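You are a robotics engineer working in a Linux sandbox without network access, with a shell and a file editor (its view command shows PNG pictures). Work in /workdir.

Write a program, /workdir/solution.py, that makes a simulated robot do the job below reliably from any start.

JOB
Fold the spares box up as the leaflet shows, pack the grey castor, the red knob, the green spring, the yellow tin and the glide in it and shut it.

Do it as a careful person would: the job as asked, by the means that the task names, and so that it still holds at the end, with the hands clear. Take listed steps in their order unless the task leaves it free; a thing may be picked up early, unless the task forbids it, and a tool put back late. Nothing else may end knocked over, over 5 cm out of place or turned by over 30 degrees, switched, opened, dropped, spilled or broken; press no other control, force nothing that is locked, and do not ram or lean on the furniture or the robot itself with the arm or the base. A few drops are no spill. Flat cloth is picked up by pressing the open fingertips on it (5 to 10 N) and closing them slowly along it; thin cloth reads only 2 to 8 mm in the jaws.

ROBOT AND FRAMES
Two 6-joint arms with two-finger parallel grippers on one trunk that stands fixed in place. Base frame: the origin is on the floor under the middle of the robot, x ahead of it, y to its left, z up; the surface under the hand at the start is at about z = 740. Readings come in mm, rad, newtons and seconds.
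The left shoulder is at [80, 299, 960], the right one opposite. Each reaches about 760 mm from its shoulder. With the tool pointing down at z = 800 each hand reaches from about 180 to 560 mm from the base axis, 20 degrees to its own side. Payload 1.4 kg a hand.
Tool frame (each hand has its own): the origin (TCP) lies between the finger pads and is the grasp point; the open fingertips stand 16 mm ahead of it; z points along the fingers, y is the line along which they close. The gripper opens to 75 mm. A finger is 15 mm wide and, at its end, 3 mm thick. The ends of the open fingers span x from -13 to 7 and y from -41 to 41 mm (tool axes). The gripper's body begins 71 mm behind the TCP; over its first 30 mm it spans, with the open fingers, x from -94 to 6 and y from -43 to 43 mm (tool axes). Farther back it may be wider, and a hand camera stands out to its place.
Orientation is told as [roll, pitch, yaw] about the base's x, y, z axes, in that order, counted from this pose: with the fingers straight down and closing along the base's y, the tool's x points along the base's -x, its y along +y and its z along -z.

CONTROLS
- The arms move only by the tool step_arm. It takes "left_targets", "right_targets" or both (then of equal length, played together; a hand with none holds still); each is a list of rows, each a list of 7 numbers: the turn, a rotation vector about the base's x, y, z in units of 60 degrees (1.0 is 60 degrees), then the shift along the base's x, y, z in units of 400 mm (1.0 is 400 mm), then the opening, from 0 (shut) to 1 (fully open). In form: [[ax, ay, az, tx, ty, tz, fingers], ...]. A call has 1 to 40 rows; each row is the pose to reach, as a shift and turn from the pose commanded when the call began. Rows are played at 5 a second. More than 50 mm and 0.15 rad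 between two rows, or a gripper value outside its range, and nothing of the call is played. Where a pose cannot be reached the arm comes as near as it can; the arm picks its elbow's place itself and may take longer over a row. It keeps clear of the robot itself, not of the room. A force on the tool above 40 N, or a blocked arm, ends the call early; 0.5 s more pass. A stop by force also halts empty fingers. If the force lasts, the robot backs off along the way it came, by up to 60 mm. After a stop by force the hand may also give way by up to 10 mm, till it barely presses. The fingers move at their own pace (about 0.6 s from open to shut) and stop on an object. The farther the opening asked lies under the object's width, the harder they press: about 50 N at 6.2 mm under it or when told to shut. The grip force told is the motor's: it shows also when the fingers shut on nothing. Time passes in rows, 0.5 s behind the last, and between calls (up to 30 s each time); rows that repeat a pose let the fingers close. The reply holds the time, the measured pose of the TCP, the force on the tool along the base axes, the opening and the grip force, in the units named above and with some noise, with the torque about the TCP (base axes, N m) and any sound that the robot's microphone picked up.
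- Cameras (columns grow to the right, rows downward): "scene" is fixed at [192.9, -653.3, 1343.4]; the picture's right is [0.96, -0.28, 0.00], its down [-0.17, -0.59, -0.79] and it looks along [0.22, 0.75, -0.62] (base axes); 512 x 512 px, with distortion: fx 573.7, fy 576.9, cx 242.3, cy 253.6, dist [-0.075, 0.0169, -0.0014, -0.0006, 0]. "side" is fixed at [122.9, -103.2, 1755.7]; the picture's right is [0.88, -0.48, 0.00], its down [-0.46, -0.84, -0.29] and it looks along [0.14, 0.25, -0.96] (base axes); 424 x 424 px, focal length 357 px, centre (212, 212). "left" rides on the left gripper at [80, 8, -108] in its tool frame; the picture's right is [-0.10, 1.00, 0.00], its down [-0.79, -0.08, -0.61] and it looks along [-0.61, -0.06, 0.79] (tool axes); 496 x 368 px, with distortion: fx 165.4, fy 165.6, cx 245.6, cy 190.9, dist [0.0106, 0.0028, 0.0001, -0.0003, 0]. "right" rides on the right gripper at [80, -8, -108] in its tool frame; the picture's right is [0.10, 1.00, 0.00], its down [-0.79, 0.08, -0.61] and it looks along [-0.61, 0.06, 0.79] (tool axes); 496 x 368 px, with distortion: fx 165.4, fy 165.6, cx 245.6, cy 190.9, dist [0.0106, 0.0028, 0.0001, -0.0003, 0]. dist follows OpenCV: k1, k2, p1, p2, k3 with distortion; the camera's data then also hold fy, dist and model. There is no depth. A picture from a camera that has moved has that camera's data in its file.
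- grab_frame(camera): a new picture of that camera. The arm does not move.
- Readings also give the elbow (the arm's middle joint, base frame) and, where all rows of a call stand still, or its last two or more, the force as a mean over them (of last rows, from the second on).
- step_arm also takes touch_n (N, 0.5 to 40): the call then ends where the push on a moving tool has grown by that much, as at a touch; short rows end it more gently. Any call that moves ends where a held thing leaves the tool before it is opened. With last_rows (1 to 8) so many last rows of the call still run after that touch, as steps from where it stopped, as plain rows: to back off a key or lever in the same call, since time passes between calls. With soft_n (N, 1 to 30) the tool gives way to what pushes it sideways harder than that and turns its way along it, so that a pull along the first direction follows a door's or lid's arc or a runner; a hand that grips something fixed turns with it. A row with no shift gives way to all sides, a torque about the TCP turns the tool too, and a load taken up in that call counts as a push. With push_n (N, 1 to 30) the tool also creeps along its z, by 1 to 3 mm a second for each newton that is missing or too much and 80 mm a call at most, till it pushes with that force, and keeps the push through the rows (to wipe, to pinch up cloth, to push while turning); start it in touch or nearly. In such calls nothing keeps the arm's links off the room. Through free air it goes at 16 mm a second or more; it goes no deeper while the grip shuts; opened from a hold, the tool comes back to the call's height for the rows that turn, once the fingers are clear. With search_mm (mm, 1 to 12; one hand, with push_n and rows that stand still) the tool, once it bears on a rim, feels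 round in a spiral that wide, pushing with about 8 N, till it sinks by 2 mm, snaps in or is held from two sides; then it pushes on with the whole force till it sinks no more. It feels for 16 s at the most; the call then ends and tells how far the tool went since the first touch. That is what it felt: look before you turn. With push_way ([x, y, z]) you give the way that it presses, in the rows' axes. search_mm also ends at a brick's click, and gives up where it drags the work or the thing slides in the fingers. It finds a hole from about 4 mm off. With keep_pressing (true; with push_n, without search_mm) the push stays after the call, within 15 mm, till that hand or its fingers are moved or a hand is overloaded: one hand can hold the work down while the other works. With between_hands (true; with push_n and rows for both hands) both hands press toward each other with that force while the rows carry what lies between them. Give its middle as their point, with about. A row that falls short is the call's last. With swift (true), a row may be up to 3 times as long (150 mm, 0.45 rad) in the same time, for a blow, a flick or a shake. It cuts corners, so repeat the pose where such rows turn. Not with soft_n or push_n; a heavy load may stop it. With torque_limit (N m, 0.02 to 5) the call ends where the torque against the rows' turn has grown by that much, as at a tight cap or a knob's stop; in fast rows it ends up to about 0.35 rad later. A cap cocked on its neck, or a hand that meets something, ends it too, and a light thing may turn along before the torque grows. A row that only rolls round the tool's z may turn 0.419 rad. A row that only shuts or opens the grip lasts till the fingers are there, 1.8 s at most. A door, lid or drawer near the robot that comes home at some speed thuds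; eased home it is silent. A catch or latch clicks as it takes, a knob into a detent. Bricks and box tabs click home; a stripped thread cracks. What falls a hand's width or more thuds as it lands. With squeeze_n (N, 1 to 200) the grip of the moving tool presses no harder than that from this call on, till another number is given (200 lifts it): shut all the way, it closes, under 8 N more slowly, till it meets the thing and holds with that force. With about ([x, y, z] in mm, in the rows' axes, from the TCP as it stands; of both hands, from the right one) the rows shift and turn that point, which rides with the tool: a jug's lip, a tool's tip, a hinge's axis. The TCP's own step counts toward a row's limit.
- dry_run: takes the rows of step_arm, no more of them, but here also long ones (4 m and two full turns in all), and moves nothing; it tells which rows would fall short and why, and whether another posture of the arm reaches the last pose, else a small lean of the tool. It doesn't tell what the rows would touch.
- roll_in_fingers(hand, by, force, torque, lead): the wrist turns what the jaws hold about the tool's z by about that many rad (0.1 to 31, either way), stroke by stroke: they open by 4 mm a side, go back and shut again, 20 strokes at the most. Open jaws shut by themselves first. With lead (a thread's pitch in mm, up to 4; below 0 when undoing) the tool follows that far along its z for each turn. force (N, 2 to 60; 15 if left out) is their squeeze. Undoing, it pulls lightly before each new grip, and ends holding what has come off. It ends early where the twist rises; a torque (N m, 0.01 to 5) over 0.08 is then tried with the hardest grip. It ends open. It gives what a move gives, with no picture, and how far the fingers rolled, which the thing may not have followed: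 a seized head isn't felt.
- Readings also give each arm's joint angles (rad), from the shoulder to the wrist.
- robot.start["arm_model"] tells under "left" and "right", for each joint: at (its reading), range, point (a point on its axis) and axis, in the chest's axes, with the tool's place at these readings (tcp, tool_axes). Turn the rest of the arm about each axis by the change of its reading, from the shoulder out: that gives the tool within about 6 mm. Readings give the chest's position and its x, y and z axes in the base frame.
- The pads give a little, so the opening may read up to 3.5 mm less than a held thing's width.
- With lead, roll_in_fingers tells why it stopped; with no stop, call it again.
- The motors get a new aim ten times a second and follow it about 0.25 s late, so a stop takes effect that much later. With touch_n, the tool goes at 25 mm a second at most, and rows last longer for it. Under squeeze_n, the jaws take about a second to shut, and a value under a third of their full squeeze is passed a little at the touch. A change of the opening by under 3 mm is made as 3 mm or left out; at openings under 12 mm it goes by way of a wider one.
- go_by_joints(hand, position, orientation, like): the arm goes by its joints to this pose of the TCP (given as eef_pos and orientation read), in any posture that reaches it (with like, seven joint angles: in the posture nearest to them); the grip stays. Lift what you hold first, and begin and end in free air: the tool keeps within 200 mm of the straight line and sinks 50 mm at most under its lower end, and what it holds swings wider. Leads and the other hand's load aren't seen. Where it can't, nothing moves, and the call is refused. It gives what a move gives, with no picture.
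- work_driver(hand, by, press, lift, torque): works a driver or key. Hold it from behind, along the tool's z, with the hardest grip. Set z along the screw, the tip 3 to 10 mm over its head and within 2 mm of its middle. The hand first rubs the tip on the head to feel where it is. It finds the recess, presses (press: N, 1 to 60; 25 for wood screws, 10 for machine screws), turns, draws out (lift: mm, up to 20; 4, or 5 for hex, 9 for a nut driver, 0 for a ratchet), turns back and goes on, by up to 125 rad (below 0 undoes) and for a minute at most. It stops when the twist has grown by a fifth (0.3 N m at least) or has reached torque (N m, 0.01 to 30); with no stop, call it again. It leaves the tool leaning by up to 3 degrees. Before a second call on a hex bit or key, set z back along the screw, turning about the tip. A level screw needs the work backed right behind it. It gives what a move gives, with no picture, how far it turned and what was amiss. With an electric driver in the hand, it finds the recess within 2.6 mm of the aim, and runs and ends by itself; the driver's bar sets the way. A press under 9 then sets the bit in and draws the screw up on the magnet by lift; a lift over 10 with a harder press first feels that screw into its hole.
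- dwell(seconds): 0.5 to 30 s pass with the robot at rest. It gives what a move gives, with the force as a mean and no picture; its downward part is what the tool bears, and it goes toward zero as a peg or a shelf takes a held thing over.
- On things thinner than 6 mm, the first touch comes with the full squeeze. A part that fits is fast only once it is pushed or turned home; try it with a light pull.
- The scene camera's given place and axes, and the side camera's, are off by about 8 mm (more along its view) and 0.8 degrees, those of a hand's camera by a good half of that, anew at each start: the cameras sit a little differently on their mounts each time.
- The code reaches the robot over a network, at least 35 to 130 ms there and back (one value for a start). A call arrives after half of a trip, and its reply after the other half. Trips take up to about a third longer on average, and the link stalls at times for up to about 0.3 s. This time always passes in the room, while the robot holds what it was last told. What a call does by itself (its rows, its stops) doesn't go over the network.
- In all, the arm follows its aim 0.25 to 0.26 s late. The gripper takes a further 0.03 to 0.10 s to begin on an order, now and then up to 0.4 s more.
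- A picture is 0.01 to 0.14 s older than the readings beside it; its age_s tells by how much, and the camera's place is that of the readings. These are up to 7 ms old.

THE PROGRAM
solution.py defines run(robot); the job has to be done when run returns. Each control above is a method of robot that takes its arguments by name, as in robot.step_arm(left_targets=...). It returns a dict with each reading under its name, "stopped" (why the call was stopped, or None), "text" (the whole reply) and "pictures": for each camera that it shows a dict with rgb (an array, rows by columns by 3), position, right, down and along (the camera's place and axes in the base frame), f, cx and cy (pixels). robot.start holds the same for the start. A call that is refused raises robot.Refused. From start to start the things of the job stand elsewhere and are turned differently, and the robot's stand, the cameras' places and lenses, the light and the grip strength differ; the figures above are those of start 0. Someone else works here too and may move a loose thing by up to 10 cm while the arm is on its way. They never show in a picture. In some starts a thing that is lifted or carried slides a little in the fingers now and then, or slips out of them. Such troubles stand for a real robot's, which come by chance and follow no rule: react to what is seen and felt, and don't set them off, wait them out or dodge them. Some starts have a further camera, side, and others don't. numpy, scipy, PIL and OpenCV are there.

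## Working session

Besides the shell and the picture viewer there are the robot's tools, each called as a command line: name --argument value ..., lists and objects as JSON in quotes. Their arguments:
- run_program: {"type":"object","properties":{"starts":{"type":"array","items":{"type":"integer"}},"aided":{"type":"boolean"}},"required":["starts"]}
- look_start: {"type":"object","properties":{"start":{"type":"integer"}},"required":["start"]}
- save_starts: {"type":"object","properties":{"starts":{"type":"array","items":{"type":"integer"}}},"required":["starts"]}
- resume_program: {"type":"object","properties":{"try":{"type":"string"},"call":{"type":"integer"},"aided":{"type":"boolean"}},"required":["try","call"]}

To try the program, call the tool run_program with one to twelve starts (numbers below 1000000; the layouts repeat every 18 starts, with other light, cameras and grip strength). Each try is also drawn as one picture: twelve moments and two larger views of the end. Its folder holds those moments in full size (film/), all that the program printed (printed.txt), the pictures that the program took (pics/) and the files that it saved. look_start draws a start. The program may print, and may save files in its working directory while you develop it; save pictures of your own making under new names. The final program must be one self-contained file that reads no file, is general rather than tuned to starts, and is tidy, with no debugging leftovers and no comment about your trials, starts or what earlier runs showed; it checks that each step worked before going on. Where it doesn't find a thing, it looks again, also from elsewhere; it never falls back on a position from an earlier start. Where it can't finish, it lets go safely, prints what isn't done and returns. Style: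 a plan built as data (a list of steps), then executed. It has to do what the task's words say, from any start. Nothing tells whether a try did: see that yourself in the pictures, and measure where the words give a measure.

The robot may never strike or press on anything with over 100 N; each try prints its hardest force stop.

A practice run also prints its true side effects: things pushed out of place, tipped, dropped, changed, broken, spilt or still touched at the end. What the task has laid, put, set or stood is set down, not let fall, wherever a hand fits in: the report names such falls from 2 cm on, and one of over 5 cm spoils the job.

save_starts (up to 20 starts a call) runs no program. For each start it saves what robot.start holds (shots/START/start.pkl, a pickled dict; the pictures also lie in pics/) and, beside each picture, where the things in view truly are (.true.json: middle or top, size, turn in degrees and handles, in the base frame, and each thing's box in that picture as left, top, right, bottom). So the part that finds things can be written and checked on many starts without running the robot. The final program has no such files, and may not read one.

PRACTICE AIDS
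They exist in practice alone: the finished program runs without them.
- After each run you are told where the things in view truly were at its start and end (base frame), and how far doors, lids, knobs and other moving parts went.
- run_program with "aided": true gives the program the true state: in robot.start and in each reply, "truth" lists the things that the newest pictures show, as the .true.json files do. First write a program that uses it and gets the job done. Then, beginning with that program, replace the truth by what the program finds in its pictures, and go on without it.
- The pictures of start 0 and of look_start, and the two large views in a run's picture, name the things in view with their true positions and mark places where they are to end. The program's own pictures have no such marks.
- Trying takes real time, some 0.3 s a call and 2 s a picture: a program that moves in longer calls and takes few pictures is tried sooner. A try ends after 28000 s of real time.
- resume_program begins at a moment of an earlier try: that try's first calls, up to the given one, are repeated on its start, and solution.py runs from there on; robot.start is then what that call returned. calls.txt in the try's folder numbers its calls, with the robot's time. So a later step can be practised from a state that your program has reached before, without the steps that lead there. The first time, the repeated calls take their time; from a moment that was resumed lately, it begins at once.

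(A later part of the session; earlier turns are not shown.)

```bash
cd /workdir && cat src/e_find.py
```

```text
from d_plan import *
# ---------------------------------------------------------------- finding things on the table

CELL = 2.0
TABLE_TOP = np.stack(np.meshgrid(np.arange(80, 860, CELL), np.arange(-640, 640, CELL), indexing='ij'), -1)
PAD = np.array([-1, 0, 7.0])
TABLE_GREY, CARD_BROWN = (1, 1, 1), (1.2, 0.98, 0.74)
LEAFLET_HALF, LEAFLET_LEAN = 210, rad(30)
LEAFLET = np.array([[-np.cos(LEAFLET_LEAN), 0, np.sin(LEAFLET_LEAN), 0], [1, 0, 0, 200], [0, 0, 1, 270],
                    [0, 1, 0, LEAFLET_HALF], [0, -1, 0, LEAFLET_HALF]])


def square(half, cell):
    return np.stack(np.meshgrid(*[np.arange(-(half // cell), half // cell + 1) * cell] * 2, indexing='ij'), -1)


def plan_view(lens, places, height):
    """The picture as it falls on these places of a level plane over the table, and how well each is seen."""
    points = apply(inverse(lens.pose), vec(places[..., 0], places[..., 1], TABLE + height))
    return sample(lens.image, lens.pixels(points)), lens.shows(points, 2) * (300 / np.linalg.norm(points, axis=-1)) ** 6


def overview(lenses, height):
    """The table from above, put together from several pictures, and where it was seen."""
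    views = [plan_view(lens, TABLE_TOP, height) for lens in lenses]
    total = sum(weight for _, weight in views)
    return np.float32(sum(rgb * weight[..., None] for rgb, weight in views) / (total[..., None] + 1e-12)), total > 0


def paint(canvas, cell, points, eye, height, colour):
    """Fill the outline of a convex body as it falls, seen from `eye`, on a plan view centred on the origin."""
    fallen = eye + (points - eye) * (eye[2] - height) / np.maximum(eye[2] - points[:, 2:], 20)
    cv2.fillConvexPoly(canvas, cv2.convexHull(np.int32(8 * (fallen[:, 1::-1] / cell + len(canvas) // 2))), colour, shift=3)


def best_match(pairs, turns):
    """Where, and how turned, patterns gather most from their views of the table: the share and (x, y, turn)."""
    best = -np.inf, None
    for angle in turns:
        score = 0
        for evidence, pattern in pairs:
            M = cv2.getRotationMatrix2D((len(pattern) // 2,) * 2, np.degrees(angle), 1)
            score += cv2.filter2D(np.float32(evidence[::2, ::2]), -1, cv2.warpAffine(pattern, M, pattern.shape),
                                  borderType=cv2.BORDER_CONSTANT) / abs(pattern).sum() / len(pairs)
        if score.max() > best[0]:
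            best = score.max(), np.r_[TABLE_TOP[::2, ::2].reshape(-1, 2)[score.argmax()], angle]
    return best


def card_evidence(rgb, seen):
    return np.clip((0.12 - abs(warmth(rgb) - 0.25)) / 0.04, -1, 1) * (seen > 0)


def card_mask(eye, folds, cell):
    """Where the card falls on the table, seen from a point in the box frame."""
    card = np.zeros((2 * int(380 // cell) + 1,) * 2, np.float32)
    for name, frame in panel_frames(folds).items():
        paint(card, cell, apply(frame, vec(*PANELS[name].corners.T, 0)), eye, 2, 1)
    return card


def card_pattern(eye, folds):
    """The card (1) and the table round it (-1)."""
    card = card_mask(eye, folds, 2 * CELL)
    return 2 * card - cv2.dilate(card, np.ones((15, 15)))


def find_leaflet(lenses):
    """The pose of the middle of the leaflet's foot, a bright edge of known length, or None."""
    rgb, seen = overview(lenses, 0)
    light = cv2.blur(rgb[..., 1] + rgb[..., 2] / 2, (3, 3))
    step = np.roll(light, -2, 0) / (np.roll(light, 2, 0) + 1)
    evidence = np.clip((step - 1.15) / 0.2, 0, 1) * np.roll(seen & (warmth(rgb) < 0.14), 3, 0)
    x, y = np.moveaxis(abs(square(LEAFLET_HALF + 60, 2 * CELL)), -1, 0)
    share, found = best_match([(evidence, np.float32((x < 1) * np.where(y < LEAFLET_HALF, 1, -1)))], rad(np.arange(-40, 41)))
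    return flat_pose(*found) if share > 0.4 else None


def rings(*sizes):
    """Points of level circles, each given by its radius and height."""
    angles = rad(np.arange(0, 360, 18))
    return np.vstack([vec(r * np.cos(angles), r * np.sin(angles), z) for r, z in sizes])


def rod(radius, start, stop, y, z):
    return rings((radius, start), (radius, stop))[:, ::-1] + [0, y, z]


def tones(rgb):
    """Brightness and two hues, on scales where shade only adds a constant."""
    r, g, b = np.moveaxis(np.log(rgb + 0.06), -1, 0)
    return np.float32(np.stack([(r + g + b) / 3, 1.5 * (r - g), g - b], -1))


@dataclass
class Spare:
    """A part to be packed: its coloured convex pieces, painted in this order, and where it lies."""
    pieces: list
    balls: list               # (x, y, radius) of upright cylinders that hold it
    grip_height: float
    width: float
    period: float = 0.0       # the turn in degrees after which it looks the same; 0 if it is round
    pose: np.ndarray = None

    def __post_init__(self):
        self.balls = np.array(self.balls, float)
        self.top = max(points[:, 2].max() for points, _ in self.pieces)

    def grasp(self, yaw, lean):
        return place(spin(2, rad(yaw)) @ hand(0, lean), self.grip_height * UP, PAD)

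    def distance(self, points):
        x, y, z = beyond(points, moved(np.eye(3, 4), self.pose))
        beside = np.min([np.sqrt((x - a) ** 2 + (y - b) ** 2) - radius for a, b, radius in self.balls], 0)
        return np.sqrt(np.maximum(beside, 0) ** 2 + np.maximum(z - self.top, 0) ** 2)

    def match(self, lens, near, reach, floor=0.0, cell=1.25):
        """How well, and at which pose, the part fits a picture within `reach` of a place."""
        places = near + square(reach + 55, cell)
        rgb, seen = plan_view(lens, places, floor + 20)
        if not seen.any():
            return 0.0, None
        ground = np.median(rgb[seen > 0], 0)
        view = tones(np.where(seen[..., None] > 0, rgb, ground) / ground[1])
        eye, best = lens.pose[:3, 3] - [*near, TABLE + floor], (0.0, None)
        for yaw in rad(np.arange(0, self.period, 10) if self.period else [0]):
            canvas = np.zeros(square(55, cell).shape[:2] + (3,), np.float32)
            for points, colour in self.pieces:
                paint(canvas, cell, points @ spin(2, yaw).T, eye, 20, colour)
            body = canvas[..., 0] > 0
            canvas[~body] = CARD_BROWN if floor else TABLE_GREY
            mask = cv2.dilate(np.uint8(body), cv2.getStructuringElement(cv2.MORPH_ELLIPSE, (int(16 / cell) | 1,) * 2))
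            score = cv2.matchTemplate(view, cv2.blur(tones(canvas), (3, 3)), cv2.TM_CCOEFF_NORMED, mask=mask)
            score[~(abs(score) <= 1)] = 0
            if score.max() > best[0]:
                i, j = np.array(np.unravel_index(score.argmax(), score.shape)) + len(canvas) // 2
                best = score.max(), shift(0, 0, floor) @ flat_pose(*places[i, j], yaw)
        return best


def make_spares():
    dark, metal = (0.36, 0.36, 0.38), (1.15, 1.1, 0.95)
    return {'grey castor': Spare([(rings((21, 0), (21, 40)), (0.6, 0.6, 0.6)), (rod(7.5, -10, 26, 18, 20), dark),
                                  (rod(5.5, 26, 46, 18, 20), metal), (rings((20.5, 40)), (1.15, 1.15, 1.15)),
                                  (rings((14.5, 40)), (0.5, 0.5, 0.53))],
                                 [(0, 2, 24), (22, 18, 9), (39, 18, 8)], 18, 46, 360),
            'red knob': Spare([(rings((21.5, 0), (21.5, 32)), (1.4, 0.38, 0.33))], [(0, 0, 22)], 16, 43),
            'green spring': Spare([(rod(13.5, -18, 18, 0, 13.5), (0.3, 0.66, 0.34))], [(-7, 0, 16), (7, 0, 16)], 13, 27, 180),
            'yellow tin': Spare([(rings((23.5, 0), (23.5, 22)), (1.45, 1.1, 0.3))], [(0, 0, 24)], 12, 47),
            'glide': Spare([(rings((21, 0), (21, 6), (8, 17)), dark), (rings((5, 18), (5, 40)), metal)], [(0, 0, 21)], 30, 10)}


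def blobs(lenses, count=14):
    """The places on the table that stand out most, in colour or darkness, from all that lies round them."""
    rgb, seen = overview(lenses, 20)
    view = tones(rgb / np.median(rgb[seen]))
    middle = cv2.blur(view, (13, 13))
    around = [np.roll(middle, np.int32(np.round(22 * vec(np.cos(a), np.sin(a), 0)[:2])), (0, 1)) for a in rad(np.arange(0, 360, 30))]
    contrast = np.percentile(np.linalg.norm(middle - around, axis=-1), 20, axis=0) * cv2.erode(np.uint8(seen), np.ones((15, 15)))
    peaks = contrast * (contrast == cv2.dilate(contrast, np.ones((21, 21))))
    return TABLE_TOP.reshape(-1, 2)[np.argsort(-peaks.ravel())[:count]]


def best_lens(lenses, near):
    return max(lenses, key=lambda lens: np.percentile(plan_view(lens, near + square(35, 7), 20)[1], 5))


class Finder(Hands):
    """Looking at the table."""

    FIRST_VIEWS = [((295, 300, 930), 0, 0), ((400, 200, 1020), -10, 14), ((380, 170, 960), -65, 0)]
    MORE_VIEWS = [((430, 370, 990), 0, 20), ((270, 430, 930), 45, 0), ((310, 130, 960), -20, 0)]
    CLOSE_VIEWS = [((350, 150, 880), 0, 0), ((320, 170, 840), -50, 0), ((340, 180, 825), 10, 20)]

    def views(self, views):
        """Pictures by both hands; a view is the left fingertips' place, yaw and lean, mirrored for the right."""
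        lenses = []
        for point, yaw, lean in views:
            goals = {arm: place(hand(yaw * arm.side, lean), np.multiply(point, [1, arm.side, 1])) for arm in self.arms}
            ready = [arm for arm in self.arms if self.margins(self.shapes(arm, arm.joints(goals[arm]), OPEN)).min() > 0.8]
            for arm in 2 * sorted(ready, key=lambda arm: arm.side * arm.plan[1, 3]):
                if gap(arm.plan, goals[arm])[0] > 15 or arm.opening < OPEN:
                    self.travel(arm, goals[arm], OPEN).wait(2)
                    self.play()
            lenses += map(self.picture, ready)
        return lenses

    def place_leaflet(self):
        """Find the leaflet in the first pictures, with the cameras as they are now calibrated."""
        for lens in self.first_lenses:
            lens.pose = self.belief.camera(lens, self.belief.x)
        leaflet = find_leaflet(self.first_lenses)
        self.obstacles = [] if leaflet is None else [moved(LEAFLET, leaflet)]

    def find_blank(self, lenses):
        flat = card_pattern(1e4 * UP, {})
        share, found = best_match([(card_evidence(*overview(lenses, 2)), flat)], rad(np.arange(-180, 180, 4)))
        self.belief.expect(Belief.PLACE, found, [15, 15, 0.06])
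        self.belief.expect_folds(dict.fromkeys(CREASES, 0), 0.3)
        return share > 0.35 and self.fit(lenses)

    def find_spares(self, lenses, names):
        """Give each of these spares the place where it fits best; says whether all were found."""
        fits = []
        for near in blobs(lenses):
            if all(solid_distance(vec(*near, TABLE + 10), planes) > 0 for planes in self.obstacles):
                lens, floor = best_lens(lenses, near), 2 * HALF * self.on_card(near)
                fits += [(*spare.match(lens, near, 16, floor), name) for name, spare in self.spares.items()]
        found = {}
        for score, pose, name in sorted(fits, key=lambda fit: -fit[0]):
            if score > 0.6 and name not in found and all(gap(pose, other)[0] > 25 for other in found.values()):
                found[name] = pose
        for name in names:
            self.spares[name].pose = found.get(name)
        return set(names) <= set(found)

    def on_card(self, point):
        local = apply(inverse(self.belief.box()), vec(*point, TABLE))
        return any(card_distance(local, name, frame) < 2 and frame[2, 2] > 0.9
                   for name, frame in panel_frames(self.belief.folds()).items())

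    def survey(self):
        """Find the blank, the leaflet and the spares, and calibrate both arms on the blank's outline."""
        self.spares, self.obstacles, lenses = make_spares(), [], self.views(self.FIRST_VIEWS)
        if not self.find_blank(lenses):
            lenses += self.views(self.MORE_VIEWS)
            if not self.find_blank(lenses):
                raise Trouble('the blank was not found')
        outline = apply(self.belief.box(), edge_points(panel_frames({})))
        self.first_edge, self.middle = outline[:, 0].min(), outline[:, 1].mean()
        self.first_lenses = lenses
        self.place_leaflet()
        for lens in self.views(self.CLOSE_VIEWS):
            self.fit([lens])
        self.place_leaflet()
        self.seek(list(self.spares), lenses)

    def seek(self, names, lenses):
        if not self.find_spares(lenses, names):
            more = self.views(self.MORE_VIEWS)
            self.fit(more)
            if not self.find_spares(lenses + more, names):
                raise Trouble('not found: ' + ', '.join(name for name in names if self.spares[name].pose is None))

    def likeliest(self, lenses, guesses):
        """Of these guesses at some creases and the present belief, the one that best explains where card is seen."""
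        box, places, folds = self.belief.box(), square(380, CELL), self.belief.folds()
        places = apply(box, vec(places[..., 0], places[..., 1], 0))[..., :2]
        guesses = [{name: folds[name] for name in guesses[0]}, *guesses]
        scores = 15.0 * (np.arange(len(guesses)) == 0)
        for lens in lenses:
            evidence = card_evidence(*plan_view(lens, places, 2))
            eye = apply(inverse(box), lens.pose[:3, 3])
            scores += [np.sum(evidence * card_mask(eye, folds | guess, CELL)) for guess in guesses]
        return guesses[scores.argmax()]

    def telling_views(self, arm, creases):
        """Poses of a hand, first those from which the card's outline tells most about these creases."""
        box, folds = self.belief.box(), self.belief.folds()
        x, y, z, yaw = grid(range(-160, 161, 80), range(-160, 321, 80), (120, 190), range(-135, 181, 45)).T
        poses = box @ place(hand(yaw), vec(x, y, z))
        poses = poses[(joint_room(arm.joints(poses)) > 0.15) & (poses[:, 1, 3] * arm.side > -120)]
        poses = poses[self.margins(self.shapes(arm, arm.joints(poses), 0)).min(1) > 2.5]
        frames, lens, worth = panel_frames(folds), self.sights[arm], []
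        points = np.array([edge_points(panel_frames(folds | bent)) for bent in ({}, *[{c: folds[c] + 1} for c in creases])])
        for pose in poses:
            V = inverse(pose @ MOUNT[arm.name]) @ box
            index, pixels, normals = silhouette(lens, {name: V @ T for name, T in frames.items()}, 3)
            motion = np.sum((lens.pixels(apply(V, points[1:, index])) - pixels) * normals, -1)
            worth.append(np.log(len(index) + 1) + np.sum(np.log(abs(motion).sum(1) + 0.5) / np.arange(1, len(creases) + 1)))
        return poses[np.argsort(worth)[::-1]]

    def view_box(self, creases):
        """A telling picture by each hand, while the other keeps out of the way."""
        lenses = []
        for arm in sorted(self.arms, key=lambda arm: arm.side * arm.plan[1, 3]):
            self.park(self.other(arm))
            for pose in self.telling_views(arm, creases)[:1]:
                self.travel(arm, pose, 0).wait(2)
                self.play()
                lenses.append(self.picture(arm))
        return lenses

    def inspect(self, doubts=()):
        """Look at the box with both hands: where it lies now, and which guess of each list of doubts holds."""
        creases = [name for guesses in doubts for name in guesses[0]]
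        for attempt in range(2):
            lenses = self.views(self.FIRST_VIEWS[:2]) if attempt else self.view_box(creases)
            for moved_ in (False, True):
                if moved_:
                    self.find_box(lenses)
                for guesses in doubts * min(len(doubts), 2):
                    self.belief.expect_folds(self.likeliest(lenses, guesses), 4)
                if self.fit(lenses):
                    return lenses
        raise Trouble('the box does not look as it should')

    def find_box(self, lenses):
        for spread in (40, 8):
            to_box = inverse(self.belief.box())
            pairs = [(card_evidence(*plan_view(lens, TABLE_TOP, 2)),
                      card_pattern(apply(to_box, lens.pose[:3, 3]), self.belief.folds())) for lens in lenses]
            _, found = best_match(pairs, self.belief.x[2] + rad(np.linspace(-spread, spread, 17)))
            self.belief.expect(Belief.PLACE, found, [7, 7, 0.04])
```

```bash
cd /workdir && cat src/e_move.py
```

```text
from e_find import *
# ---------------------------------------------------------------- holding, sliding and carrying

SHUT = np.vstack([FINGER, FINGER * [1, -1, 1, 1]])
FLOOR = 2 * HALF
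INSIDE = np.array([[-80, -52], [80, 63]])  # the part of the floor that wings and flap leave free
LEANS = (-10, 5, 20, 32, 44)
HANDY = np.array([400, -15])               # where the arms get at all sides of the box


def stands_out(R, direction, depth=12):
    """How far the last `depth` mm of the shut fingers stand out from their tip in this direction."""
    near = SHUT[SHUT[:, 2] > TIP[2] - depth]
    way = times(np.swapaxes(R, -1, -2), direction)
    return np.max(way @ (near[:, :3] - TIP).T + near[:, 3], -1)


def clear(move, offset, **more):
    """A waypoint beside another, with no push."""
    return replace(move, pose=rigid(p=offset) @ move.pose, force=np.zeros(3), torque=np.zeros(3), **more)


def stations(way, step):
    """Places (x, y, yaw) of the box along a way, about `step` apart."""
    legs = [np.linspace(a, b, int(np.linalg.norm((b - a) * [1, 1, 250]) / step) + 2)[1:] for a, b in zip(way, way[1:])]
    return np.vstack([way[0], *legs])


class Mover(Finder):
    """Strokes that hold the card down, slide it, and carry the spares."""

    handling = False

    def lying(self):
        """The panels that lie on the table, or nearly."""
        return tuple(name for name, T in panel_frames(self.belief.folds()).items() if T[2, 2] > 0.9)

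    def holding(self, xs, ys, best, on_wall=False, leans=(-28, 0, 28), way=()):
        """Shut fingers press the card down at one of these places, if they can near `best`, and lead it along `way`."""
        touches = ('front', 'top', 'inner', 'flap', 'left front ear', 'right front ear') if on_wall else self.lying()

        def moves(arm, options):
            x, y, yaw, lean_x, lean_y = options.T
            R, box = hand(yaw, lean_x, lean_y), self.belief.box()
            low = FLOOR + WALL * on_wall + stands_out(R, -UP)
            over = [Move(box @ place(R, vec(x, y, low + z)), step=20, touches=touches * (z < 20)) for z in (70, 12, 0)]
            down, press = replace(over[2], force=-11 * UP, step=3, pause=1), arm.firmest(over[2].pose)
            cost = np.hypot(lean_x, lean_y) / 80
            if len(way):
                return [*over[:2], replace(down, cost=cost),
                        *[replace(down, pose=flat_pose(*to) @ inverse(box) @ down.pose, box=flat_pose(*to)) for to in way[1:]]]
            return [*over[:2], down, replace(over[2], force=vec(0, 0, -press), cost=cost + (19 - press) / 5)]

        def mismatch(options, work):
            return np.hypot(*(options[:, :2] - best(work)).T) / 80

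        options, frames = grid(xs, ys, range(-135, 181, 45), (-20, 0, 20), leans), panel_frames(self.belief.folds())
        off_card = np.min([card_distance(options[:, :3] * [1, 1, 0], name, frames[name]) for name in self.lying()], 0)
        return Stroke(options[(off_card < 2) | on_wall], moves, mismatch)

    def chosen(self, stroke, hold=None, arms=None):
        choice = self.choose(stroke, hold, arms)[1]
        if choice is None:
            raise Trouble('no room for the hands')
        return choice

    def begin(self, stroke, hold=None):
        """Choose a stroke, take hold, look from its first pose; returns the arm, its moves and the holder."""
        arm, option, held = self.chosen(stroke, hold)
        holder = self.other(arm) if hold else None
        if holder:
            first = hold.moves(holder, held)[0]
            self.travel(holder, first.pose, 0).wait(1)
            self.play()
            self.look(holder)
            *down, press = hold.moves(holder, held)
            self.follow(holder, down)
            self.play()
            self.note('hold', holder)
            holder.go(holder.pose(), press.push())
            self.play()
        else:
            self.park(self.other(arm))
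        first = stroke.moves(arm, option)[0]
        self.travel(arm, first.pose, first.opening).wait(1)
        self.play()
        self.look(arm)
        return arm, stroke.moves(arm, option), holder

    def end(self, holder):
        if holder:
            holder.rise(18)
            self.play()
        self.belief.loosen(3)

    def slide(self, way):
        """Both hands press on the card, far apart, and lead it along a way of places (x, y, yaw)."""
        front = self.holding((-35, 0, 35), (-105, -35), None, way=way)
        lid = self.holding((-35, 0, 35), (170, 215), lambda work: (0, 215), way=way)
        arm, option, held = self.chosen(front, lid)
        strokes = {arm: (front, option), self.other(arm): (lid, held)}
        for arm, (stroke, option) in strokes.items():
            self.travel(arm, stroke.moves(arm, option)[0].pose, 0).wait(1)
            self.play()
        for arm in strokes:
            self.look(arm)
        for arm, (stroke, option) in strokes.items():
            self.follow(arm, stroke.moves(arm, option)[:3])
        self.play()
        grips = {arm: inverse(self.belief.box()) @ arm.pose() for arm in strokes}
        pulls = {arm: np.zeros(2) for arm in strokes}
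        for station in [*stations([self.belief.x[Belief.PLACE], *way[1:]], 10)[1:], *[way[-1]] * 3]:
            for arm, grip in grips.items():
                arm.go(flat_pose(*station) @ grip, [*pulls[arm], -11]).wait(1)
            self.level()
            self.play()
            for arm, pull in pulls.items():
                lag = apply(arm.plan, TIP) - apply(arm.pose(), TIP)
                pull += 0.55 * np.linalg.solve(arm.softness(arm.plan)[:2, :2] + 0.3 * np.eye(2), lag[:2])
                pull /= max(np.linalg.norm(pull) / 13, 1)
                self.note('slide', arm)
        for arm in strokes:
            arm.go(arm.pose(), -9 * UP).rise(18)
        self.play()
        self.belief.expect(Belief.PLACE, way[-1], [10, 10, 0.05])
        self.inspect()

    def card_points(self, places):
        """Points round the card's panels with the box at each of these places."""
        return apply(flat_pose(*np.transpose(places))[:, None], edge_points(panel_frames(self.belief.folds()))[::5])

    def way_to(self, goal):
        """A way for the box that keeps it off the leaflet and the shelf, or None."""
        start = self.belief.x[Belief.PLACE]
        nearer = [min(start[0], goal[0]) - back for back in (0, 25)]
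        for via in [[], *[[np.r_[x, start[1:]]] for x in nearer], *[[np.r_[x, start[1:]], np.r_[x, goal[1:]]] for x in nearer]]:
            points = self.card_points(stations([start, *via, goal], 12))
            room = np.min([solid_distance(points, planes).min(1) for planes in [SHELF - [0, 0, 0, -4], *self.obstacles]], 0)
            if room[-1] > 14 and room.min() > min(room[0] - 0.5, 12):
                return [start, *via, goal]
        return None

    def near_card(self, way):
        """The spares on the table that the card would come close to on this way."""
        points = self.card_points(stations(way, 15))
        room = np.r_[np.full(len(points) - 1, 16), 30]
        return [name for name, spare in self.spares.items()
                if name not in self.packed and (spare.distance(points).min(1) < room).any()]

    def effort(self, strokes, goal, without=()):
        """What the strokes would cost with the box at this place and these spares out of the way."""
        trial = copy.copy(self)
        trial.belief, trial.spares = copy.deepcopy(self.belief), {k: v for k, v in self.spares.items() if k not in without}
        trial.belief.x[Belief.PLACE] = goal
        overhang = self.first_edge - 40 - self.card_points([goal])[..., 0].min()
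        return strokes(trial) + max(overhang, 0) / 20

    def make_room(self, strokes, easy):
        """Slide the box, and set spares aside, unless the strokes (a function that rates them) are easy as things lie."""
        here = self.belief.x[Belief.PLACE]
        best, choice = self.effort(strokes, here) - 0.6, None
        if best < easy:
            return
        self.place_leaflet()
        straight = np.pi * np.round(here[2] / np.pi)
        goals = grid(range(320, 441, 20), HANDY[1] + np.arange(-120, 121, 40), straight + rad([-22, -14, -7, 0, 7, 14, 22]))
        odd = np.linalg.norm((goals - [*HANDY, straight]) / [50, 150, 0.6], axis=1) + np.linalg.norm((goals - here) / [500, 500, 2], axis=1)
        tried = 0
        for goal in [here, *goals[np.argsort(odd)]]:
            way = [here] if goal is here else self.way_to(goal)
            if way is None:
                continue
            blocking = self.near_card(way)
            cost = self.effort(strokes, goal, blocking) + 0.2 * len(blocking)
            if cost < best:
                best, choice = cost, (way, blocking)
            tried += 1
            if best < easy + tried / 12:
                break
        if choice:
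            way, blocking = choice
            for name in blocking:
                self.set_aside(name, way, self.spares[name].pose[:3, 3])
            if len(way) > 1:
                self.slide([self.belief.x[Belief.PLACE], *way[1:]])

    def taking(self, name):
        """A spare is gripped from above and lifted; an option is the hand's yaw on it and its lean."""
        spare = self.spares[name]

        def moves(arm, options):
            yaw, lean = options.T
            wide = min(spare.width + 36, OPEN)

            def move(height, opening, **more):
                return Move(shift(0, 0, height) @ spare.pose @ spare.grasp(yaw, lean), opening, touches=(name,), **more)

            cost = abs(lean - 10) / 50 + abs(np.sin(rad(yaw))) * 2 * bool(spare.period)
            return [move(70, OPEN, cost=cost), move(40, wide, pause=1), move(0, wide, step=8, pause=1),
                    move(0, spare.width, grip=OPEN, pause=5), move(60, spare.width, grip=OPEN, step=15)]

        return Stroke(grid((-20, 0, 20, 160, 180, 200) if spare.period else range(0, 360, 20), LEANS), moves)

    def setting(self, name, goals, costs):
        """A spare is set down; an option is the grasp and the number of one of these poses."""
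        spare = self.spares[name]

        def moves(arm, options):
            yaw, lean, goal = options.T

            def move(height, free=0, **more):
                pose = shift(0, 0, height) @ goals[np.int32(goal)] @ spare.grasp(yaw, lean)
                return Move(pose, spare.width + free, grip=OPEN * (free == 0), touches=(name,), **more)

            return [move(75, cost=costs[np.int32(goal)]), move(12, step=12), move(0, force=-1.5 * UP, step=3, pause=2),
                    move(0, 9, pause=3), move(70, 9, step=12)]

        return Stroke(grid((-20, 0, 20, 160, 180, 200) if spare.period else [0], LEANS, range(len(goals))), moves)

    def plan_carry(self, name, taking, setting):
        """The arm and grasp with which a spare is taken and set down most easily, and the ways to set it down then."""
        best, choice = np.inf, None
        for arm in self.arms:
            (takes, costs, _), (sets, set_costs, _) = (self.rate(arm, s.moves(arm, s.options)) for s in (taking, setting))
            for grasp, cost in zip(taking.options[takes], costs):
                same = (setting.options[sets, :2] == grasp * [bool(self.spares[name].period), 1]).all(1)
                if same.any() and cost + set_costs[same].min() < best:
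                    best, choice = cost + set_costs[same].min(), (arm, grasp, replace(setting, options=setting.options[sets[same]]))
        if choice is None:
            raise NoRoom(f'no hand can carry the {name} there')
        return choice

    def sight(self, arm, name):
        """Look for a spare where it should be; says how far off it is."""
        spare, lens = self.spares[name], self.picture(arm)
        self.fit([lens])
        for reach in (20, 120):
            score, pose = spare.match(lens, spare.pose[:2, 3], reach, spare.pose[2, 3] - TABLE)
            others = [other.pose for other in self.spares.values() if other is not spare and other.pose is not None]
            if score > 0.66 and all(gap(pose, other)[0] > 22 for other in others):
                if spare.period:
                    turns = [pose @ rigid(spin(2, a)) for a in rad(np.arange(0, 360, spare.period))]
                    pose = min(turns, key=lambda turned: gap(turned, spare.pose)[1])
                (distance, angle), spare.pose = gap(pose, spare.pose), pose
                return distance + 20 * angle
        raise Trouble(f'the {name} is not where it was')

    def carry(self, name, goals, costs):
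        spare, taking, self.handling = self.spares[name], self.taking(name), True
        for _ in range(4):
            arm, grasp, setting = self.plan_carry(name, taking, self.setting(name, goals, costs))
            self.park(self.other(arm))
            self.travel(arm, taking.moves(arm, grasp)[0].pose, OPEN).wait(2)
            self.play()
            if self.sight(arm, name) < 9:
                break
        self.follow(arm, taking.moves(arm, grasp)[1:2])
        self.play()
        if self.sight(arm, name) > 9:
            raise Trouble(f'the {name} has moved')
        _, above, down, grip, lift = taking.moves(arm, grasp)
        self.follow(arm, [above, down])
        self.play()
        self.bear(arm, name, [grip], squeeze_n=30)
        arm.load, arm.bulk = down, 26.0
        self.bear(arm, name, [lift])
        option = self.chosen(setting, arms=[arm])[1]
        self.travel(arm, setting.moves(arm, option)[0].pose).wait(2)
        self.bear(arm, name, [])
        self.fit([self.picture(arm)])
        moves = setting.moves(arm, option)
        self.bear(arm, name, moves[:3])
        arm.load, arm.bulk, spare.pose = None, 0.0, goals[int(option[2])]
        self.follow(arm, moves[3:])
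        self.play(squeeze_n=UNLIMITED)
        self.sight(arm, name)
        self.handling = False

    def bear(self, arm, name, moves, **options):
        self.follow(arm, moves)
        self.play(**options)
        self.check_load(arm, name)

    def check_load(self, arm, name):
        if not -8 < arm.width - self.spares[name].width < 14:
            raise Trouble(f'the {name} is not in the fingers')

    def set_aside(self, name, way, near):
        """Carry a spare to a free place near this point that is well clear of the box's way."""
        spare, last = self.spares[name], way[-1]
        card = self.card_points([*stations(way, 15), [*HANDY, np.pi * np.round(last[2] / np.pi)]]).reshape(-1, 3)
        spots = grid(np.arange(max(self.first_edge + 20, 240), 570, 20), self.middle + np.arange(-520, 521, 20), [TABLE + 10])
        room = [np.linalg.norm(spots[:, None] - card[::3], axis=-1).min(1) - 15,
                *[solid_distance(spots, planes) - 30 for planes in self.obstacles],
                *[other.distance(spots) for other in self.spares.values() if other is not spare]]
        cost = np.linalg.norm(spots - near, axis=1) / 150 + np.exp((65 - np.min(room, 0)) / 12)
        best = np.argsort(cost)[:8]
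        x, y, yaw = np.r_[tuple(np.c_[spots[best, :2], np.full(len(best), a)] for a in rad(np.arange(0, 360, 45)))].T
        self.carry(name, flat_pose(x, y, yaw), np.tile(cost[best], 8))

    def pack(self, name, slot):
        """Set a spare down in the box, as near to its slot (x, y, yaw) as the others let it lie."""
        spare, box = self.spares[name], self.belief.box()
        offsets = grid(range(-120, 121, 6), range(-90, 91, 6), range(0, 360, 30))
        x, y, yaw = (slot + offsets).T
        local = rigid(spin(2, rad(yaw)), vec(x, y, FLOOR))
        centres, radii = apply(local[:, None], spare.balls * [1, 1, 0]), spare.balls[:, 2]
        to_walls = np.minimum(centres[..., :2] - INSIDE[0], INSIDE[1] - centres[..., :2]).min(-1) + 6
        room = np.min([to_walls, *[self.spares[other].distance(apply(box, centres)) for other in self.packed]], 0) - radii
        cost = np.hypot(*offsets.T[:2]) / 15 + np.exp((4 - room.min(1)) / 2)
        if spare.period:
            cost += 3 * np.sin(np.pi * offsets[:, 2] / spare.period) ** 2
        best = np.argsort(cost)[:200]
        try:
            self.carry(name, box @ local[best], cost[best])
        except NoRoom:
            self.set_aside(name, [self.belief.x[Belief.PLACE]], vec(box[0, 3], spare.pose[1, 3], TABLE))
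            self.carry(name, box @ local[best], cost[best])
        if not self.in_box(name):
            raise Trouble(f'the {name} does not lie well in the box')
        self.packed.append(name)

    def in_box(self, name):
        spare = self.spares[name]
        centres = apply(inverse(self.belief.box()) @ spare.pose, spare.balls * [1, 1, 0])[:, :2]
        return (np.minimum(centres - INSIDE[0], INSIDE[1] + [0, 10] - centres).min(1) - spare.balls[:, 2]).min() > -6
```

```bash
cd /workdir && cat src/f_fold.py src/g_lid.py
```

```text
from e_move import *
# ---------------------------------------------------------------- folding

FLAT = panel_frames({})
WINGS = ('left wing', 'right wing')


def free_edge(name):
    """The middle and half the length of a panel's free edge, along its crease."""
    corners = apply(inverse(crease_frame(name)), vec(*PANELS[name].corners.T, 0))
    ends = corners[corners[:, 0] > PANELS[name].width - 0.5, 1]
    return ends.mean(), np.ptp(ends) / 2


def outward(angle):
    """Direction of a panel that is folded by this angle, and the normal of its outer face."""
    c, s = np.cos(rad(angle)), np.sin(rad(angle))
    return vec(c, 0, s), vec(s, 0, -c)


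def overhang(R):
    """By how many degrees the fingers lean over an edge that they push towards -x."""
    return np.degrees(np.arctan((stands_out(R, [-1, 0, 0], 25) - stands_out(R, [-1, 0, 0], 5)) / 21))


class Folder(Mover):
    """The strokes that fold the card."""

    def hinge(self, name):
        return self.belief.box() @ FLAT[name] @ crease_frame(name)

    def cracking(self, name):
        """One open finger pins the card beside a crease; the other grips the flap's edge and tips it up."""
        width, (middle, half) = PANELS[name].width, free_edge(name)
        span, lying = OPEN - 5, self.lying()

        def moves(arm, options):
            along, flip, lean, most = options.T
            F = self.hinge(name)

            def move(tilt, opening, height=0, down=0, inward=0, lift=0, **more):
                at = vec(np.where(lean * flip < 0, 5, -7) * (lean != 0), -flip * opening / 2, TIP[2])
                R = spin(1, -rad(tilt)) @ spin(0, rad(lean)) @ hand(-90 * flip)
                return Move(F @ place(R, vec(width - span, along, HALF + height), at), opening,
                            times(F[:3, :3], vec(-inward, 0, -down)), F[:3, 1] * -lift * opening, at,
                            touches=lying, **more)

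            press = arm.firmest(move(0, OPEN).pose, move(0, OPEN).at)
            cost = abs(along - middle) / 100 + abs(lean) / 20 + (19 - press) / 3 + (47 - most) / 25
            tips = [move(most * u, span, 0, press - k, 4 + 4 * k, 4 * k, grip=22)
                    for u, k in zip(np.linspace(0.06, 1, 10), np.minimum(1, np.arange(1, 11) / 4))]
            return [move(-3, OPEN, 50, cost=cost), move(-3, OPEN, 14, step=12), move(-3, OPEN, 0, step=3), move(-3, OPEN, 0, 8, lift=-3),
                    move(-3, OPEN, 0, press, lift=-3), move(-3, span, 0, press, 4, -3, grip=12, pause=4), *tips,
                    move(most, OPEN, 0, press - 4), move(0, OPEN), move(0, OPEN, 60)]

        if name == 'inner':
            return Stroke(grid(range(-24, 25, 12), (-1, 1), range(-24, 25, 8), [47]), moves)
        return Stroke(grid(middle + np.linspace(-1, 1, 5) * (half - 12), (-1, 1), range(-24, 25, 8), (27, 37, 47)), moves)

    def crack(self, name):
        arm, moves, _ = self.begin(self.cracking(name))
        self.follow(arm, moves[:4])
        self.play()
        self.note('touch', arm)
        self.follow(arm, moves[4:6])
        self.play(squeeze_n=12)
        self.note('gripped', arm)
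        self.follow(arm, moves[6:-3])
        self.play()
        self.note('tipped', arm)
        self.follow(arm, moves[-3:-1])
        self.play()
        self.follow(arm, moves[-1:])
        self.play(squeeze_n=UNLIMITED)
        self.end(None)

    def pushing(self, root, name, folds, R, along, yields, overlap, share=0.85):
        """The shut fingers bear on a panel's edge or outer face while the crease `yields` gives way."""
        F, frames = self.hinge(root), panel_frames(self.belief.folds() | folds)
        to_root = inverse(frames[PANELS[root].parent] @ crease_frame(root))
        panel, crease = (to_root @ frames[n] @ crease_frame(n) for n in (name, yields))
        angle = (np.degrees(np.arctan2(panel[2, 0], panel[0, 0])) + 90) % 360 - 90
        edge = apply(panel, [PANELS[name].width, 0, -HALF])
        way, normal = outward(np.maximum(angle, 90 + np.degrees(np.arcsin(R[..., 0, 2]))))
        tip = edge - (min(overlap, edge[2] + 1) if angle < 90 else overlap) * way + stands_out(R, -normal)[..., None] * normal + vec(0, along, 0)
        lever = edge - overlap * outward(angle)[0] * (angle > 85) - crease[:3, 3]
        slope = (np.degrees(np.arctan2(lever[2], lever[0])) + 90) % 360 - 90
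        radial, across = outward(slope)
        need = share * crease_moment(yields, folds[yields] + 3, self.belief.folds()[yields]) / np.linalg.norm(lever)
        slant = np.clip(90 + overhang(R) - slope - 10, 0, 68)
        force = -need * (across + np.tan(rad(slant))[..., None] * radial)
        return Move(F @ place(R, tip), 0, times(F[:3, :3], force), folds=folds, touches=(name,), step=12)

    def folding_over(self, name, angle):
        """A raised flap is pushed over until it nearly lies on its neighbour, so that it springs back upright."""
        middle, half = free_edge(name)

        def moves(arm, options):
            along, R = options.T[0], hand(*options.T[1:])
            rest, away = max(self.belief.folds()[name], 6), self.hinge(name)[:3, 0]
            path = [self.pushing(name, name, {name: a}, R, along, name, 14) for a in np.linspace(rest, angle, 9)]
            cost = abs(along - middle) / 150 + (np.maximum(overhang(R) + 5, 0) / 18) ** 2 + np.hypot(*options.T[2:]) / 80
            return [clear(path[0], 9 * away + 65 * UP, cost=cost), clear(path[0], 9 * away + 8 * UP, step=20),
                    clear(path[0], 9 * away, step=4), *path]

        options = grid(middle + np.linspace(-1, 1, 5) * (half - 12), range(-90, 91, 30), (-24, -12, 0, 12), (-20, 0, 20))
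        return Stroke(options[overhang(hand(*options.T[1:])) < 24], moves)

    def drive(self, arm, holder, path, angles, lead=15):
        """Push along a path of moves no faster than the card follows; returns the angle that was reached."""
        tips = np.array([apply(move.pose, move.at) for move in path])
        reached, share, stuck = angles[0], 1.0, 0
        self.follow(arm, [replace(path[0], force=path[0].force / 2, step=3, pause=1)], holder)
        for tried in range(int(np.ptp(angles) / 8) + 6):
            self.play()
            here = apply(arm.pose(), arm.at)
            now = np.argmin(np.linalg.norm(tips - here, axis=1) + 99 * (abs(angles - reached) > 60))
            gained, reached = angles[now] - reached, angles[now]
            self.note(f'   {reached:.0f} s{share:.1f} {np.round(apply(inverse(self.belief.box()), tips[now]))}', arm)
            stuck = (stuck + 1) * (gained < 2 and tried > 0)
            if reached > angles[-1] - 2 or stuck > 3:
                break
            if tried:
                share = np.clip(share + np.interp(gained / lead, [0.1, 0.6, 1, 1.5], [0.3, 0, 0, -0.3]), 0.4, 2.2)
            goal = np.argmin(abs(angles - reached - lead))
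            stray = here - tips[now]
            stray *= np.interp(reached, [60, 90], [0.8, 0.3])
            ahead, force = tips[goal] + stray - here, share * path[goal].force
            soft = arm.softness(arm.plan, arm.at)
            scale = min(1, 26 / np.linalg.norm(force + np.linalg.solve(soft, ahead)), 90 / np.linalg.norm(ahead + soft @ force))
            pose = place(path[goal].pose[:3, :3], here + scale * ahead, arm.at)
            self.follow(arm, [replace(path[goal], pose=pose, force=scale * force, step=8)], holder)
        self.play()
        return reached

    def holding_for(self, name):
        """Where to hold the card while this flap is folded over."""
        def beside(work):
            return apply(crease_frame(name), [-90, work[0], 0])[:2]

        if name.endswith('side'):
            return self.holding(np.array([-55, -25, 5]) * PANELS[name].way[0], (-62, -30, 0, 30, 62), beside)
        if name == 'flap':
            return self.holding((-60, -30, 0, 30, 60), (160, 175, 190), beside)
        return self.holding(np.array([-60, -30, 0]) * PANELS[name].way[0], (142, 170, 200, 230, 260), beside)

    def fold_over(self, name, angle):
        arm, moves, holder = self.begin(self.folding_over(name, angle), self.holding_for(name))
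        local, away = inverse(self.hinge(name)) @ moves[0].pose, self.hinge(name)[:3, 0]
        rest = max(self.belief.folds()[name], 6)

        def at(a, overlap=14, share=1.0):
            return self.pushing(name, name, {name: a}, local[:3, :3], apply(local, TIP)[1], name, overlap, share)

        self.follow(arm, moves[:3], holder)
        if rest < 22:
            angles, overlap = np.arange(rest, 62, 1.0), PANELS[name].width * np.sin(rad(rest)) + 1
            reached = self.drive(arm, holder, [at(a, overlap) for a in angles], angles)
            rest = max(rest, rest_after(reached))
            self.follow(arm, [at((rest + reached) / 2, overlap, 0.3), clear(at(rest, overlap), 7 * away),
                              clear(at(rest), 7 * away, step=4)], holder)
        angles = np.arange(rest, angle + 1, 1.0)
        reached = self.drive(arm, holder, [at(a) for a in angles], angles)
        back = np.linspace(reached, rest_after(reached) - 8, 4)[1:]
        self.follow(arm, [*[at(a, share=u) for a, u in zip(back, (0.4, 0.15, 0))], clear(at(back[-1]), 8 * away + 45 * UP)], holder)
        self.play()
        self.end(holder)
        self.belief.expect_folds({name: rest_after(reached + 2)}, 6)

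    def turning_ear(self, name, angle):
        """The ear is pinched from above and rolled round its upright crease, nearly on to the side wall."""
        s, t = PANELS[PANELS[name].parent].way[0], PANELS[name].way[1]

        def moves(arm, options):
            radius, flip, lean = options.T
            box, rest, back = self.belief.box(), self.belief.folds()[name], rest_after(angle)

            def move(a, opening=3, height=0, load=0.0, **more):
                yaw = rad(90 * t + s * t * a)
                R = spin(2, yaw + np.pi * (flip < 0)) @ hand(0, lean)
                point = vec(96.6 * s + radius * np.cos(yaw), 73.3 * t + radius * np.sin(yaw), 33 + height)
                force = load / 2 / 40 * s * t * vec(-np.sin(yaw), np.cos(yaw), 0)
                return Move(box @ place(R, point), opening, box[:3, :3] @ force, load / 2 * s * t * UP, folds={name: a},
                            touches=(name, PANELS[name].parent), grip=3 * (opening == 3), **more)

            cost = abs(radius - 40) / 30 + (flip < 0) * 0.3 + abs(lean) / 20
            return [move(rest, 40, 50, cost=cost), move(rest, 40, step=12), move(rest, pause=4),
                    *[move(a, load=crease_moment(name, a, rest)) for a in np.linspace(rest, angle, 9)[1:]],
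                    move(angle, load=crease_moment(name, angle, rest), pause=12),
                    move((angle + back) / 2, load=60), move(back), move(back, 22, pause=2), move(back, 22, 50)]

        return Stroke(grid((36, 41), (-1, 1), (-16, -8, 0, 8, 16)), moves)

    def holding_anywhere(self):
        return self.holding((-50, 0, 50), (-165, -105, -40, 0, 40, 105, 165), lambda work: (0, 0))

    def turn_ear(self, name, angle):
        arm, moves, holder = self.begin(self.turning_ear(name, angle), self.holding_anywhere())
        for part in (moves[:3], moves[3:-4]):
            self.follow(arm, part)
            self.play()
            self.note('ear', arm)
            if arm.width < 1.0:
                raise Trouble(f'the {name} is not in the fingers')
        self.follow(arm, moves[-4:])
        self.play()
        self.end(holder)
        self.belief.expect_folds({name: rest_after(angle)}, 3)

    def rolling_front(self):
        """One finger raises the front and rolls the inner wall over; then both squeeze the double wall home."""
        chain_, span = ('front', 'top', 'inner'), 52
        touches = (*chain_, 'left tab', 'right tab', 'left front ear', 'right front ear')

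        def moves(arm, options):
            along, flip, lean = options.T
            F, R = self.hinge('front'), spin(0, rad(lean)) @ hand(90 * flip)
            _, top, inner = rest = [self.belief.folds()[name] for name in chain_]

            def lift(angles, yields='front', overlap=16, share=0.85):
                move = self.pushing('front', 'inner', dict(zip(chain_, angles)), R, along, yields, overlap, share)
                return replace(move, pose=rigid(p=F[:3, 0] * span / 2) @ move.pose, opening=span, touches=touches,
                               at=vec(0, flip * span / 2, TIP[2]), step=16)

            def squeeze(angle, down, height=0, opening=None, **more):
                way, normal = outward(180 + angle)
                x, _, z = vec(-7.1, 0, 53) + 38 * way + HALF * normal
                opening = 3 - x if opening is None else opening
                pose = place(R, vec(x + min(opening, 3 - x) / 2, along, z + height + stands_out(R, -UP, 4)))
                return Move(F @ pose, opening, -down * UP, folds=dict(zip(chain_, (90, 90, angle))), touches=touches,
                            step=12, **more)

            first, away = lift(rest), F[:3, 0]
            again = lift((22, top, inner))
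            cost = abs(along) / 100 + abs(lean) / 25
            return [clear(first, 12 * away + 70 * UP, cost=cost), clear(first, 12 * away + 8 * UP, step=20),
                    clear(first, 12 * away, step=4), replace(first, step=4),
                    *[lift((a, top + 7, inner + 6), overlap=8) for a in (8, 18, 30, 42, 54)],
                    lift((36, top + 3, inner + 3), overlap=8, share=0.3), clear(lift((22, top, inner), overlap=8), 5 * away),
                    clear(again, 5 * away, step=4), *[lift((a, top + 7, inner + 6)) for a in np.linspace(30, 90, 6)],
                    *[lift((90, a, max(15, inner)), 'top') for a in (30, 45, 60, 75)],
                    *[squeeze(a, 3) for a in range(20, 71, 10)], squeeze(80, 2, -4, pause=2),
                    squeeze(90, 2, -6, opening=20, pause=1), squeeze(90, 2, -6, opening=10, grip=10, pause=4),
                    squeeze(90, 0, opening=30, pause=2), squeeze(90, 0, 70, opening=30)]

        return Stroke(grid((-20, 0, 20), (-1, 1), range(-24, 25, 8)), moves)

    def holding_base(self):
        return self.holding((-50, -25, 0, 25, 50), (15, 35, 55), lambda work: (0, 0))

    def roll_front(self):
        arm, moves, holder = self.begin(self.rolling_front(), self.holding_base())
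        self.follow(arm, moves[:-2], holder)
        self.clicks += self.play().count('click')
        self.note('rolled', arm)
        self.follow(arm, moves[-2:], holder)
        self.play()
        self.end(holder)
        self.belief.expect_folds({'front': 90, 'top': 90, 'inner': 90}, 2)

    def press_tabs(self, along):
        """Press on the double wall's top, so that the tabs at its foot go into their slots."""
        arm, moves, _ = self.begin(self.holding([along], [-68.5], None, on_wall=True))
        self.follow(arm, moves)
        arm.wait(3)
        self.clicks += self.play().count('click')
        self.note('pressed', arm)
        arm.rise(40)
        self.play()
        self.end(None)
from f_fold import *


class Lidder(Folder):
    def lifting_lid(self):
        """A wing is pinched and led up, so that the lid no longer lies on the table."""
        def moves(arm, options):
            s, along, flip, lean, slip = options.T
            folds, box = self.belief.folds(), self.belief.box()

            def move(back, lid, opening=3, height=0, up=0, **more):
                bent = {'back': back, 'lid': lid}
                frames = panel_frames(folds | bent)
                wings = np.array([frames[name] @ crease_frame(name) for name in WINGS])
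                F = box @ wings[(s > 0) * 1] @ rigid(spin(1, np.pi / 2))
                pose = F @ place(spin(0, rad(s * (lean - slip * (back + lid)))) @ hand(90 * flip), vec(0, s * along, 26 + height))
                return Move(pose, opening, up * (box @ frames['lid'])[:3, 2], folds=bent, touches=WINGS,
                            grip=3 * (opening == 3), **more)

            rest = rest_after(52)
            return [move(0, 0, 34, 50, cost=abs(lean + 30) / 40 + slip), move(0, 0, 34, step=12), move(0, 0, pause=3),
                    move(14, 8, up=2), move(33, 11, up=2.5), move(52, 12, up=2.5, pause=8),
                    move(rest, 1), move(rest, 1, 30, pause=2), move(rest, 1, 30, 50)]

        return Stroke(grid((-1, 1), (190, 205, 220), (-1, 1), (-40, -30, -20, -10), (0, 0.25, 0.5)), moves)

    def tray_hold(self):
        return self.holding((-50, -25, 0, 25, 50), (-30, -10, 15), lambda work: (0, 15), leans=(0, 28, 38))

    def lift_lid(self):
        arm, moves, holder = self.begin(self.lifting_lid(), self.tray_hold())
        self.follow(arm, moves[1:3], holder)
        self.play(squeeze_n=10)
        self.follow(arm, moves[3:-1], holder)
        self.play()
        self.follow(arm, moves[-1:], holder)
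        self.play(squeeze_n=UNLIMITED)
        self.end(holder)
        self.belief.expect_folds({'back': rest_after(52), 'lid': 1}, 5)

    def on_lid(self, R, along, back, lid, deepest=80, share=1.0):
        """The shut fingers bear on the lid from behind, the nearer its crease the farther it has come over."""
        overlap = np.interp(back + lid, [70, 115], [28, deepest])
        move = self.pushing('back', 'lid', {'back': back, 'lid': lid}, R, along, 'back' if back < 89 else 'lid', overlap, share)
        return replace(move, touches=('lid', 'flap'), step=20)

    def swinging_lid(self, last, deepest):
        """The lid is pushed until the back wall stands, and on until the lid's crease is at `last`."""
        folds = self.belief.folds()
        start, upright = np.array([folds['back'], folds['lid']]), np.array([90, min(last, 22 + folds['lid'])])
        path = [*np.linspace(start, upright, 7), *np.linspace(upright, (90, last), 3)[1:]]

        def moves(arm, options):
            along, R = options.T[0], hand(*options.T[1:])
            away, pushes = self.hinge('back')[:3, 0], [self.on_lid(R, along, *angles, deepest) for angles in path]
            cost = abs(along) / 100 + abs(options.T[3]) / 80 + (overhang(R) + 25) ** 2 / 2000
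            return [clear(pushes[0], 40 * away + 55 * UP, cost=cost), clear(pushes[0], 34 * away, step=15),
                    replace(pushes[0], step=5), *pushes[1:]]

        options = grid((-30, 0, 30), range(-90, 91, 30), (-42, -30, -18), (-20, 0, 20))
        return Stroke(options[overhang(hand(*options.T[1:])) < 5], moves)

    def raise_back(self):
        arm, moves, holder = self.begin(self.swinging_lid(22, 28), self.tray_hold())
        self.follow(arm, moves[1:], holder)
        arm.wait(8)
        self.play()
        self.note('back up', arm)
        self.follow(arm, [replace(move, force=move.force * u) for move, u in zip(moves[-3:4:-1], (0.6, 0.3, 0, 0))], holder)
        arm.go(rigid(p=20 * self.hinge('back')[:3, 0] + 60 * UP) @ arm.plan)
        self.play()
        self.end(holder)
        self.belief.expect_folds({'back': 44, 'lid': 6}, 6)

    def tucking(self, lid):
        """The side of the shut fingers folds the flap until its edge hangs just inside the front wall."""
        folds = self.belief.folds() | {'back': 90, 'lid': lid}

        def moves(arm, options):
            along, R, box = options.T[0], hand(*options.T[1:]), self.belief.box()
            forward = np.array([0, 1.0, 0])

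            def move(flap):
                frame = panel_frames(folds | {'flap': flap})['flap'] @ crease_frame('flap')
                edge = apply(frame, [PANELS['flap'].width, 0, -HALF])
                tip = edge + vec(along, -stands_out(R, forward, 26), -24)
                need = 0.5 + crease_moment('flap', flap, folds['flap']) / (frame[2, 3] - edge[2])
                return Move(box @ place(R, tip), 0, need * box[:3, 1], folds=folds | {'flap': flap}, step=6,
                            touches=('flap', 'lid', 'top', 'inner', 'front'))

            path = [move(flap) for flap in np.linspace(min(folds['flap'], 60), 98, 5)]
            cost = abs(along) / 60 + ((overhang(spin(2, np.pi / 2) @ R) - 4) / 10) ** 2 + abs(options.T[2]) / 60
            return [clear(path[0], -28 * box[:3, 1], cost=cost, touches=()), *path]

        return Stroke(grid((-30, 0, 30), range(-135, 181, 45), (-15, 0, 15), (0, 9, 18, 27)), moves)

    def steer(self, paths):
        """Play the arms' moves one by one, each time pushing the harder the farther a hand has stayed behind."""
        extra = dict.fromkeys(paths, 0.0)
        for moves in zip(*paths.values()):
            for arm, move in zip(paths, moves):
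                size = np.linalg.norm(move.force)
                self.follow(arm, [replace(move, force=move.force / size * np.clip(size + extra[arm], -4, 19))])
            self.play()
            for arm, move in zip(paths, moves):
                way = move.force / np.linalg.norm(move.force)
                lag = way @ (apply(arm.plan, arm.at) - apply(arm.pose(), arm.at))
                extra[arm] += 0.8 * lag / max(way @ arm.softness(arm.plan, arm.at) @ way, 0.5)

    def shut_lid(self):
        hold = self.holding((-40, 0, 40), (-71,), lambda work: (0, -71), on_wall=True, leans=(32, 42))
        arm, moves, tucker = self.begin(self.swinging_lid(38, 80), hold)
        local, box = inverse(self.hinge('back')) @ moves[0].pose, self.belief.box()

        def at(lid, share=0.6):
            return self.on_lid(local[:3, :3], apply(local, TIP)[1], 90, lid, share=share)

        self.follow(arm, moves[1:], tucker)
        self.play()
        ready, *tuck = self.tucking(57).moves(*self.chosen(self.tucking(57), arms=[tucker])[:2])
        tucker.go(tucker.plan).go(rigid(p=-45 * box[:3, 1] + 25 * UP) @ tucker.plan).go(ready.pose)
        self.play()
        still, last = replace(ready, force=0.01 * box[:3, 1]), tuck[-1]
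        self.steer({arm: [at(50), at(57), at(57), *[at(57, share) for share in np.linspace(0.6, 1, 6)], *[at(lid, 1.3) for lid in (63, 69, 75, 81, 86)]],
                    tucker: [still] * 3 + tuck + [last] + [replace(last, force=last.force * u) for u in (1, 1, 0.7, 0.3, 0.1)]})
        tucker.go(ready.pose)
        self.play()
        self.steer({arm: [at(90, 1.4), at(92, 1.6), at(92, 1.6)]})
        arm.rise(70)
        self.play()
```

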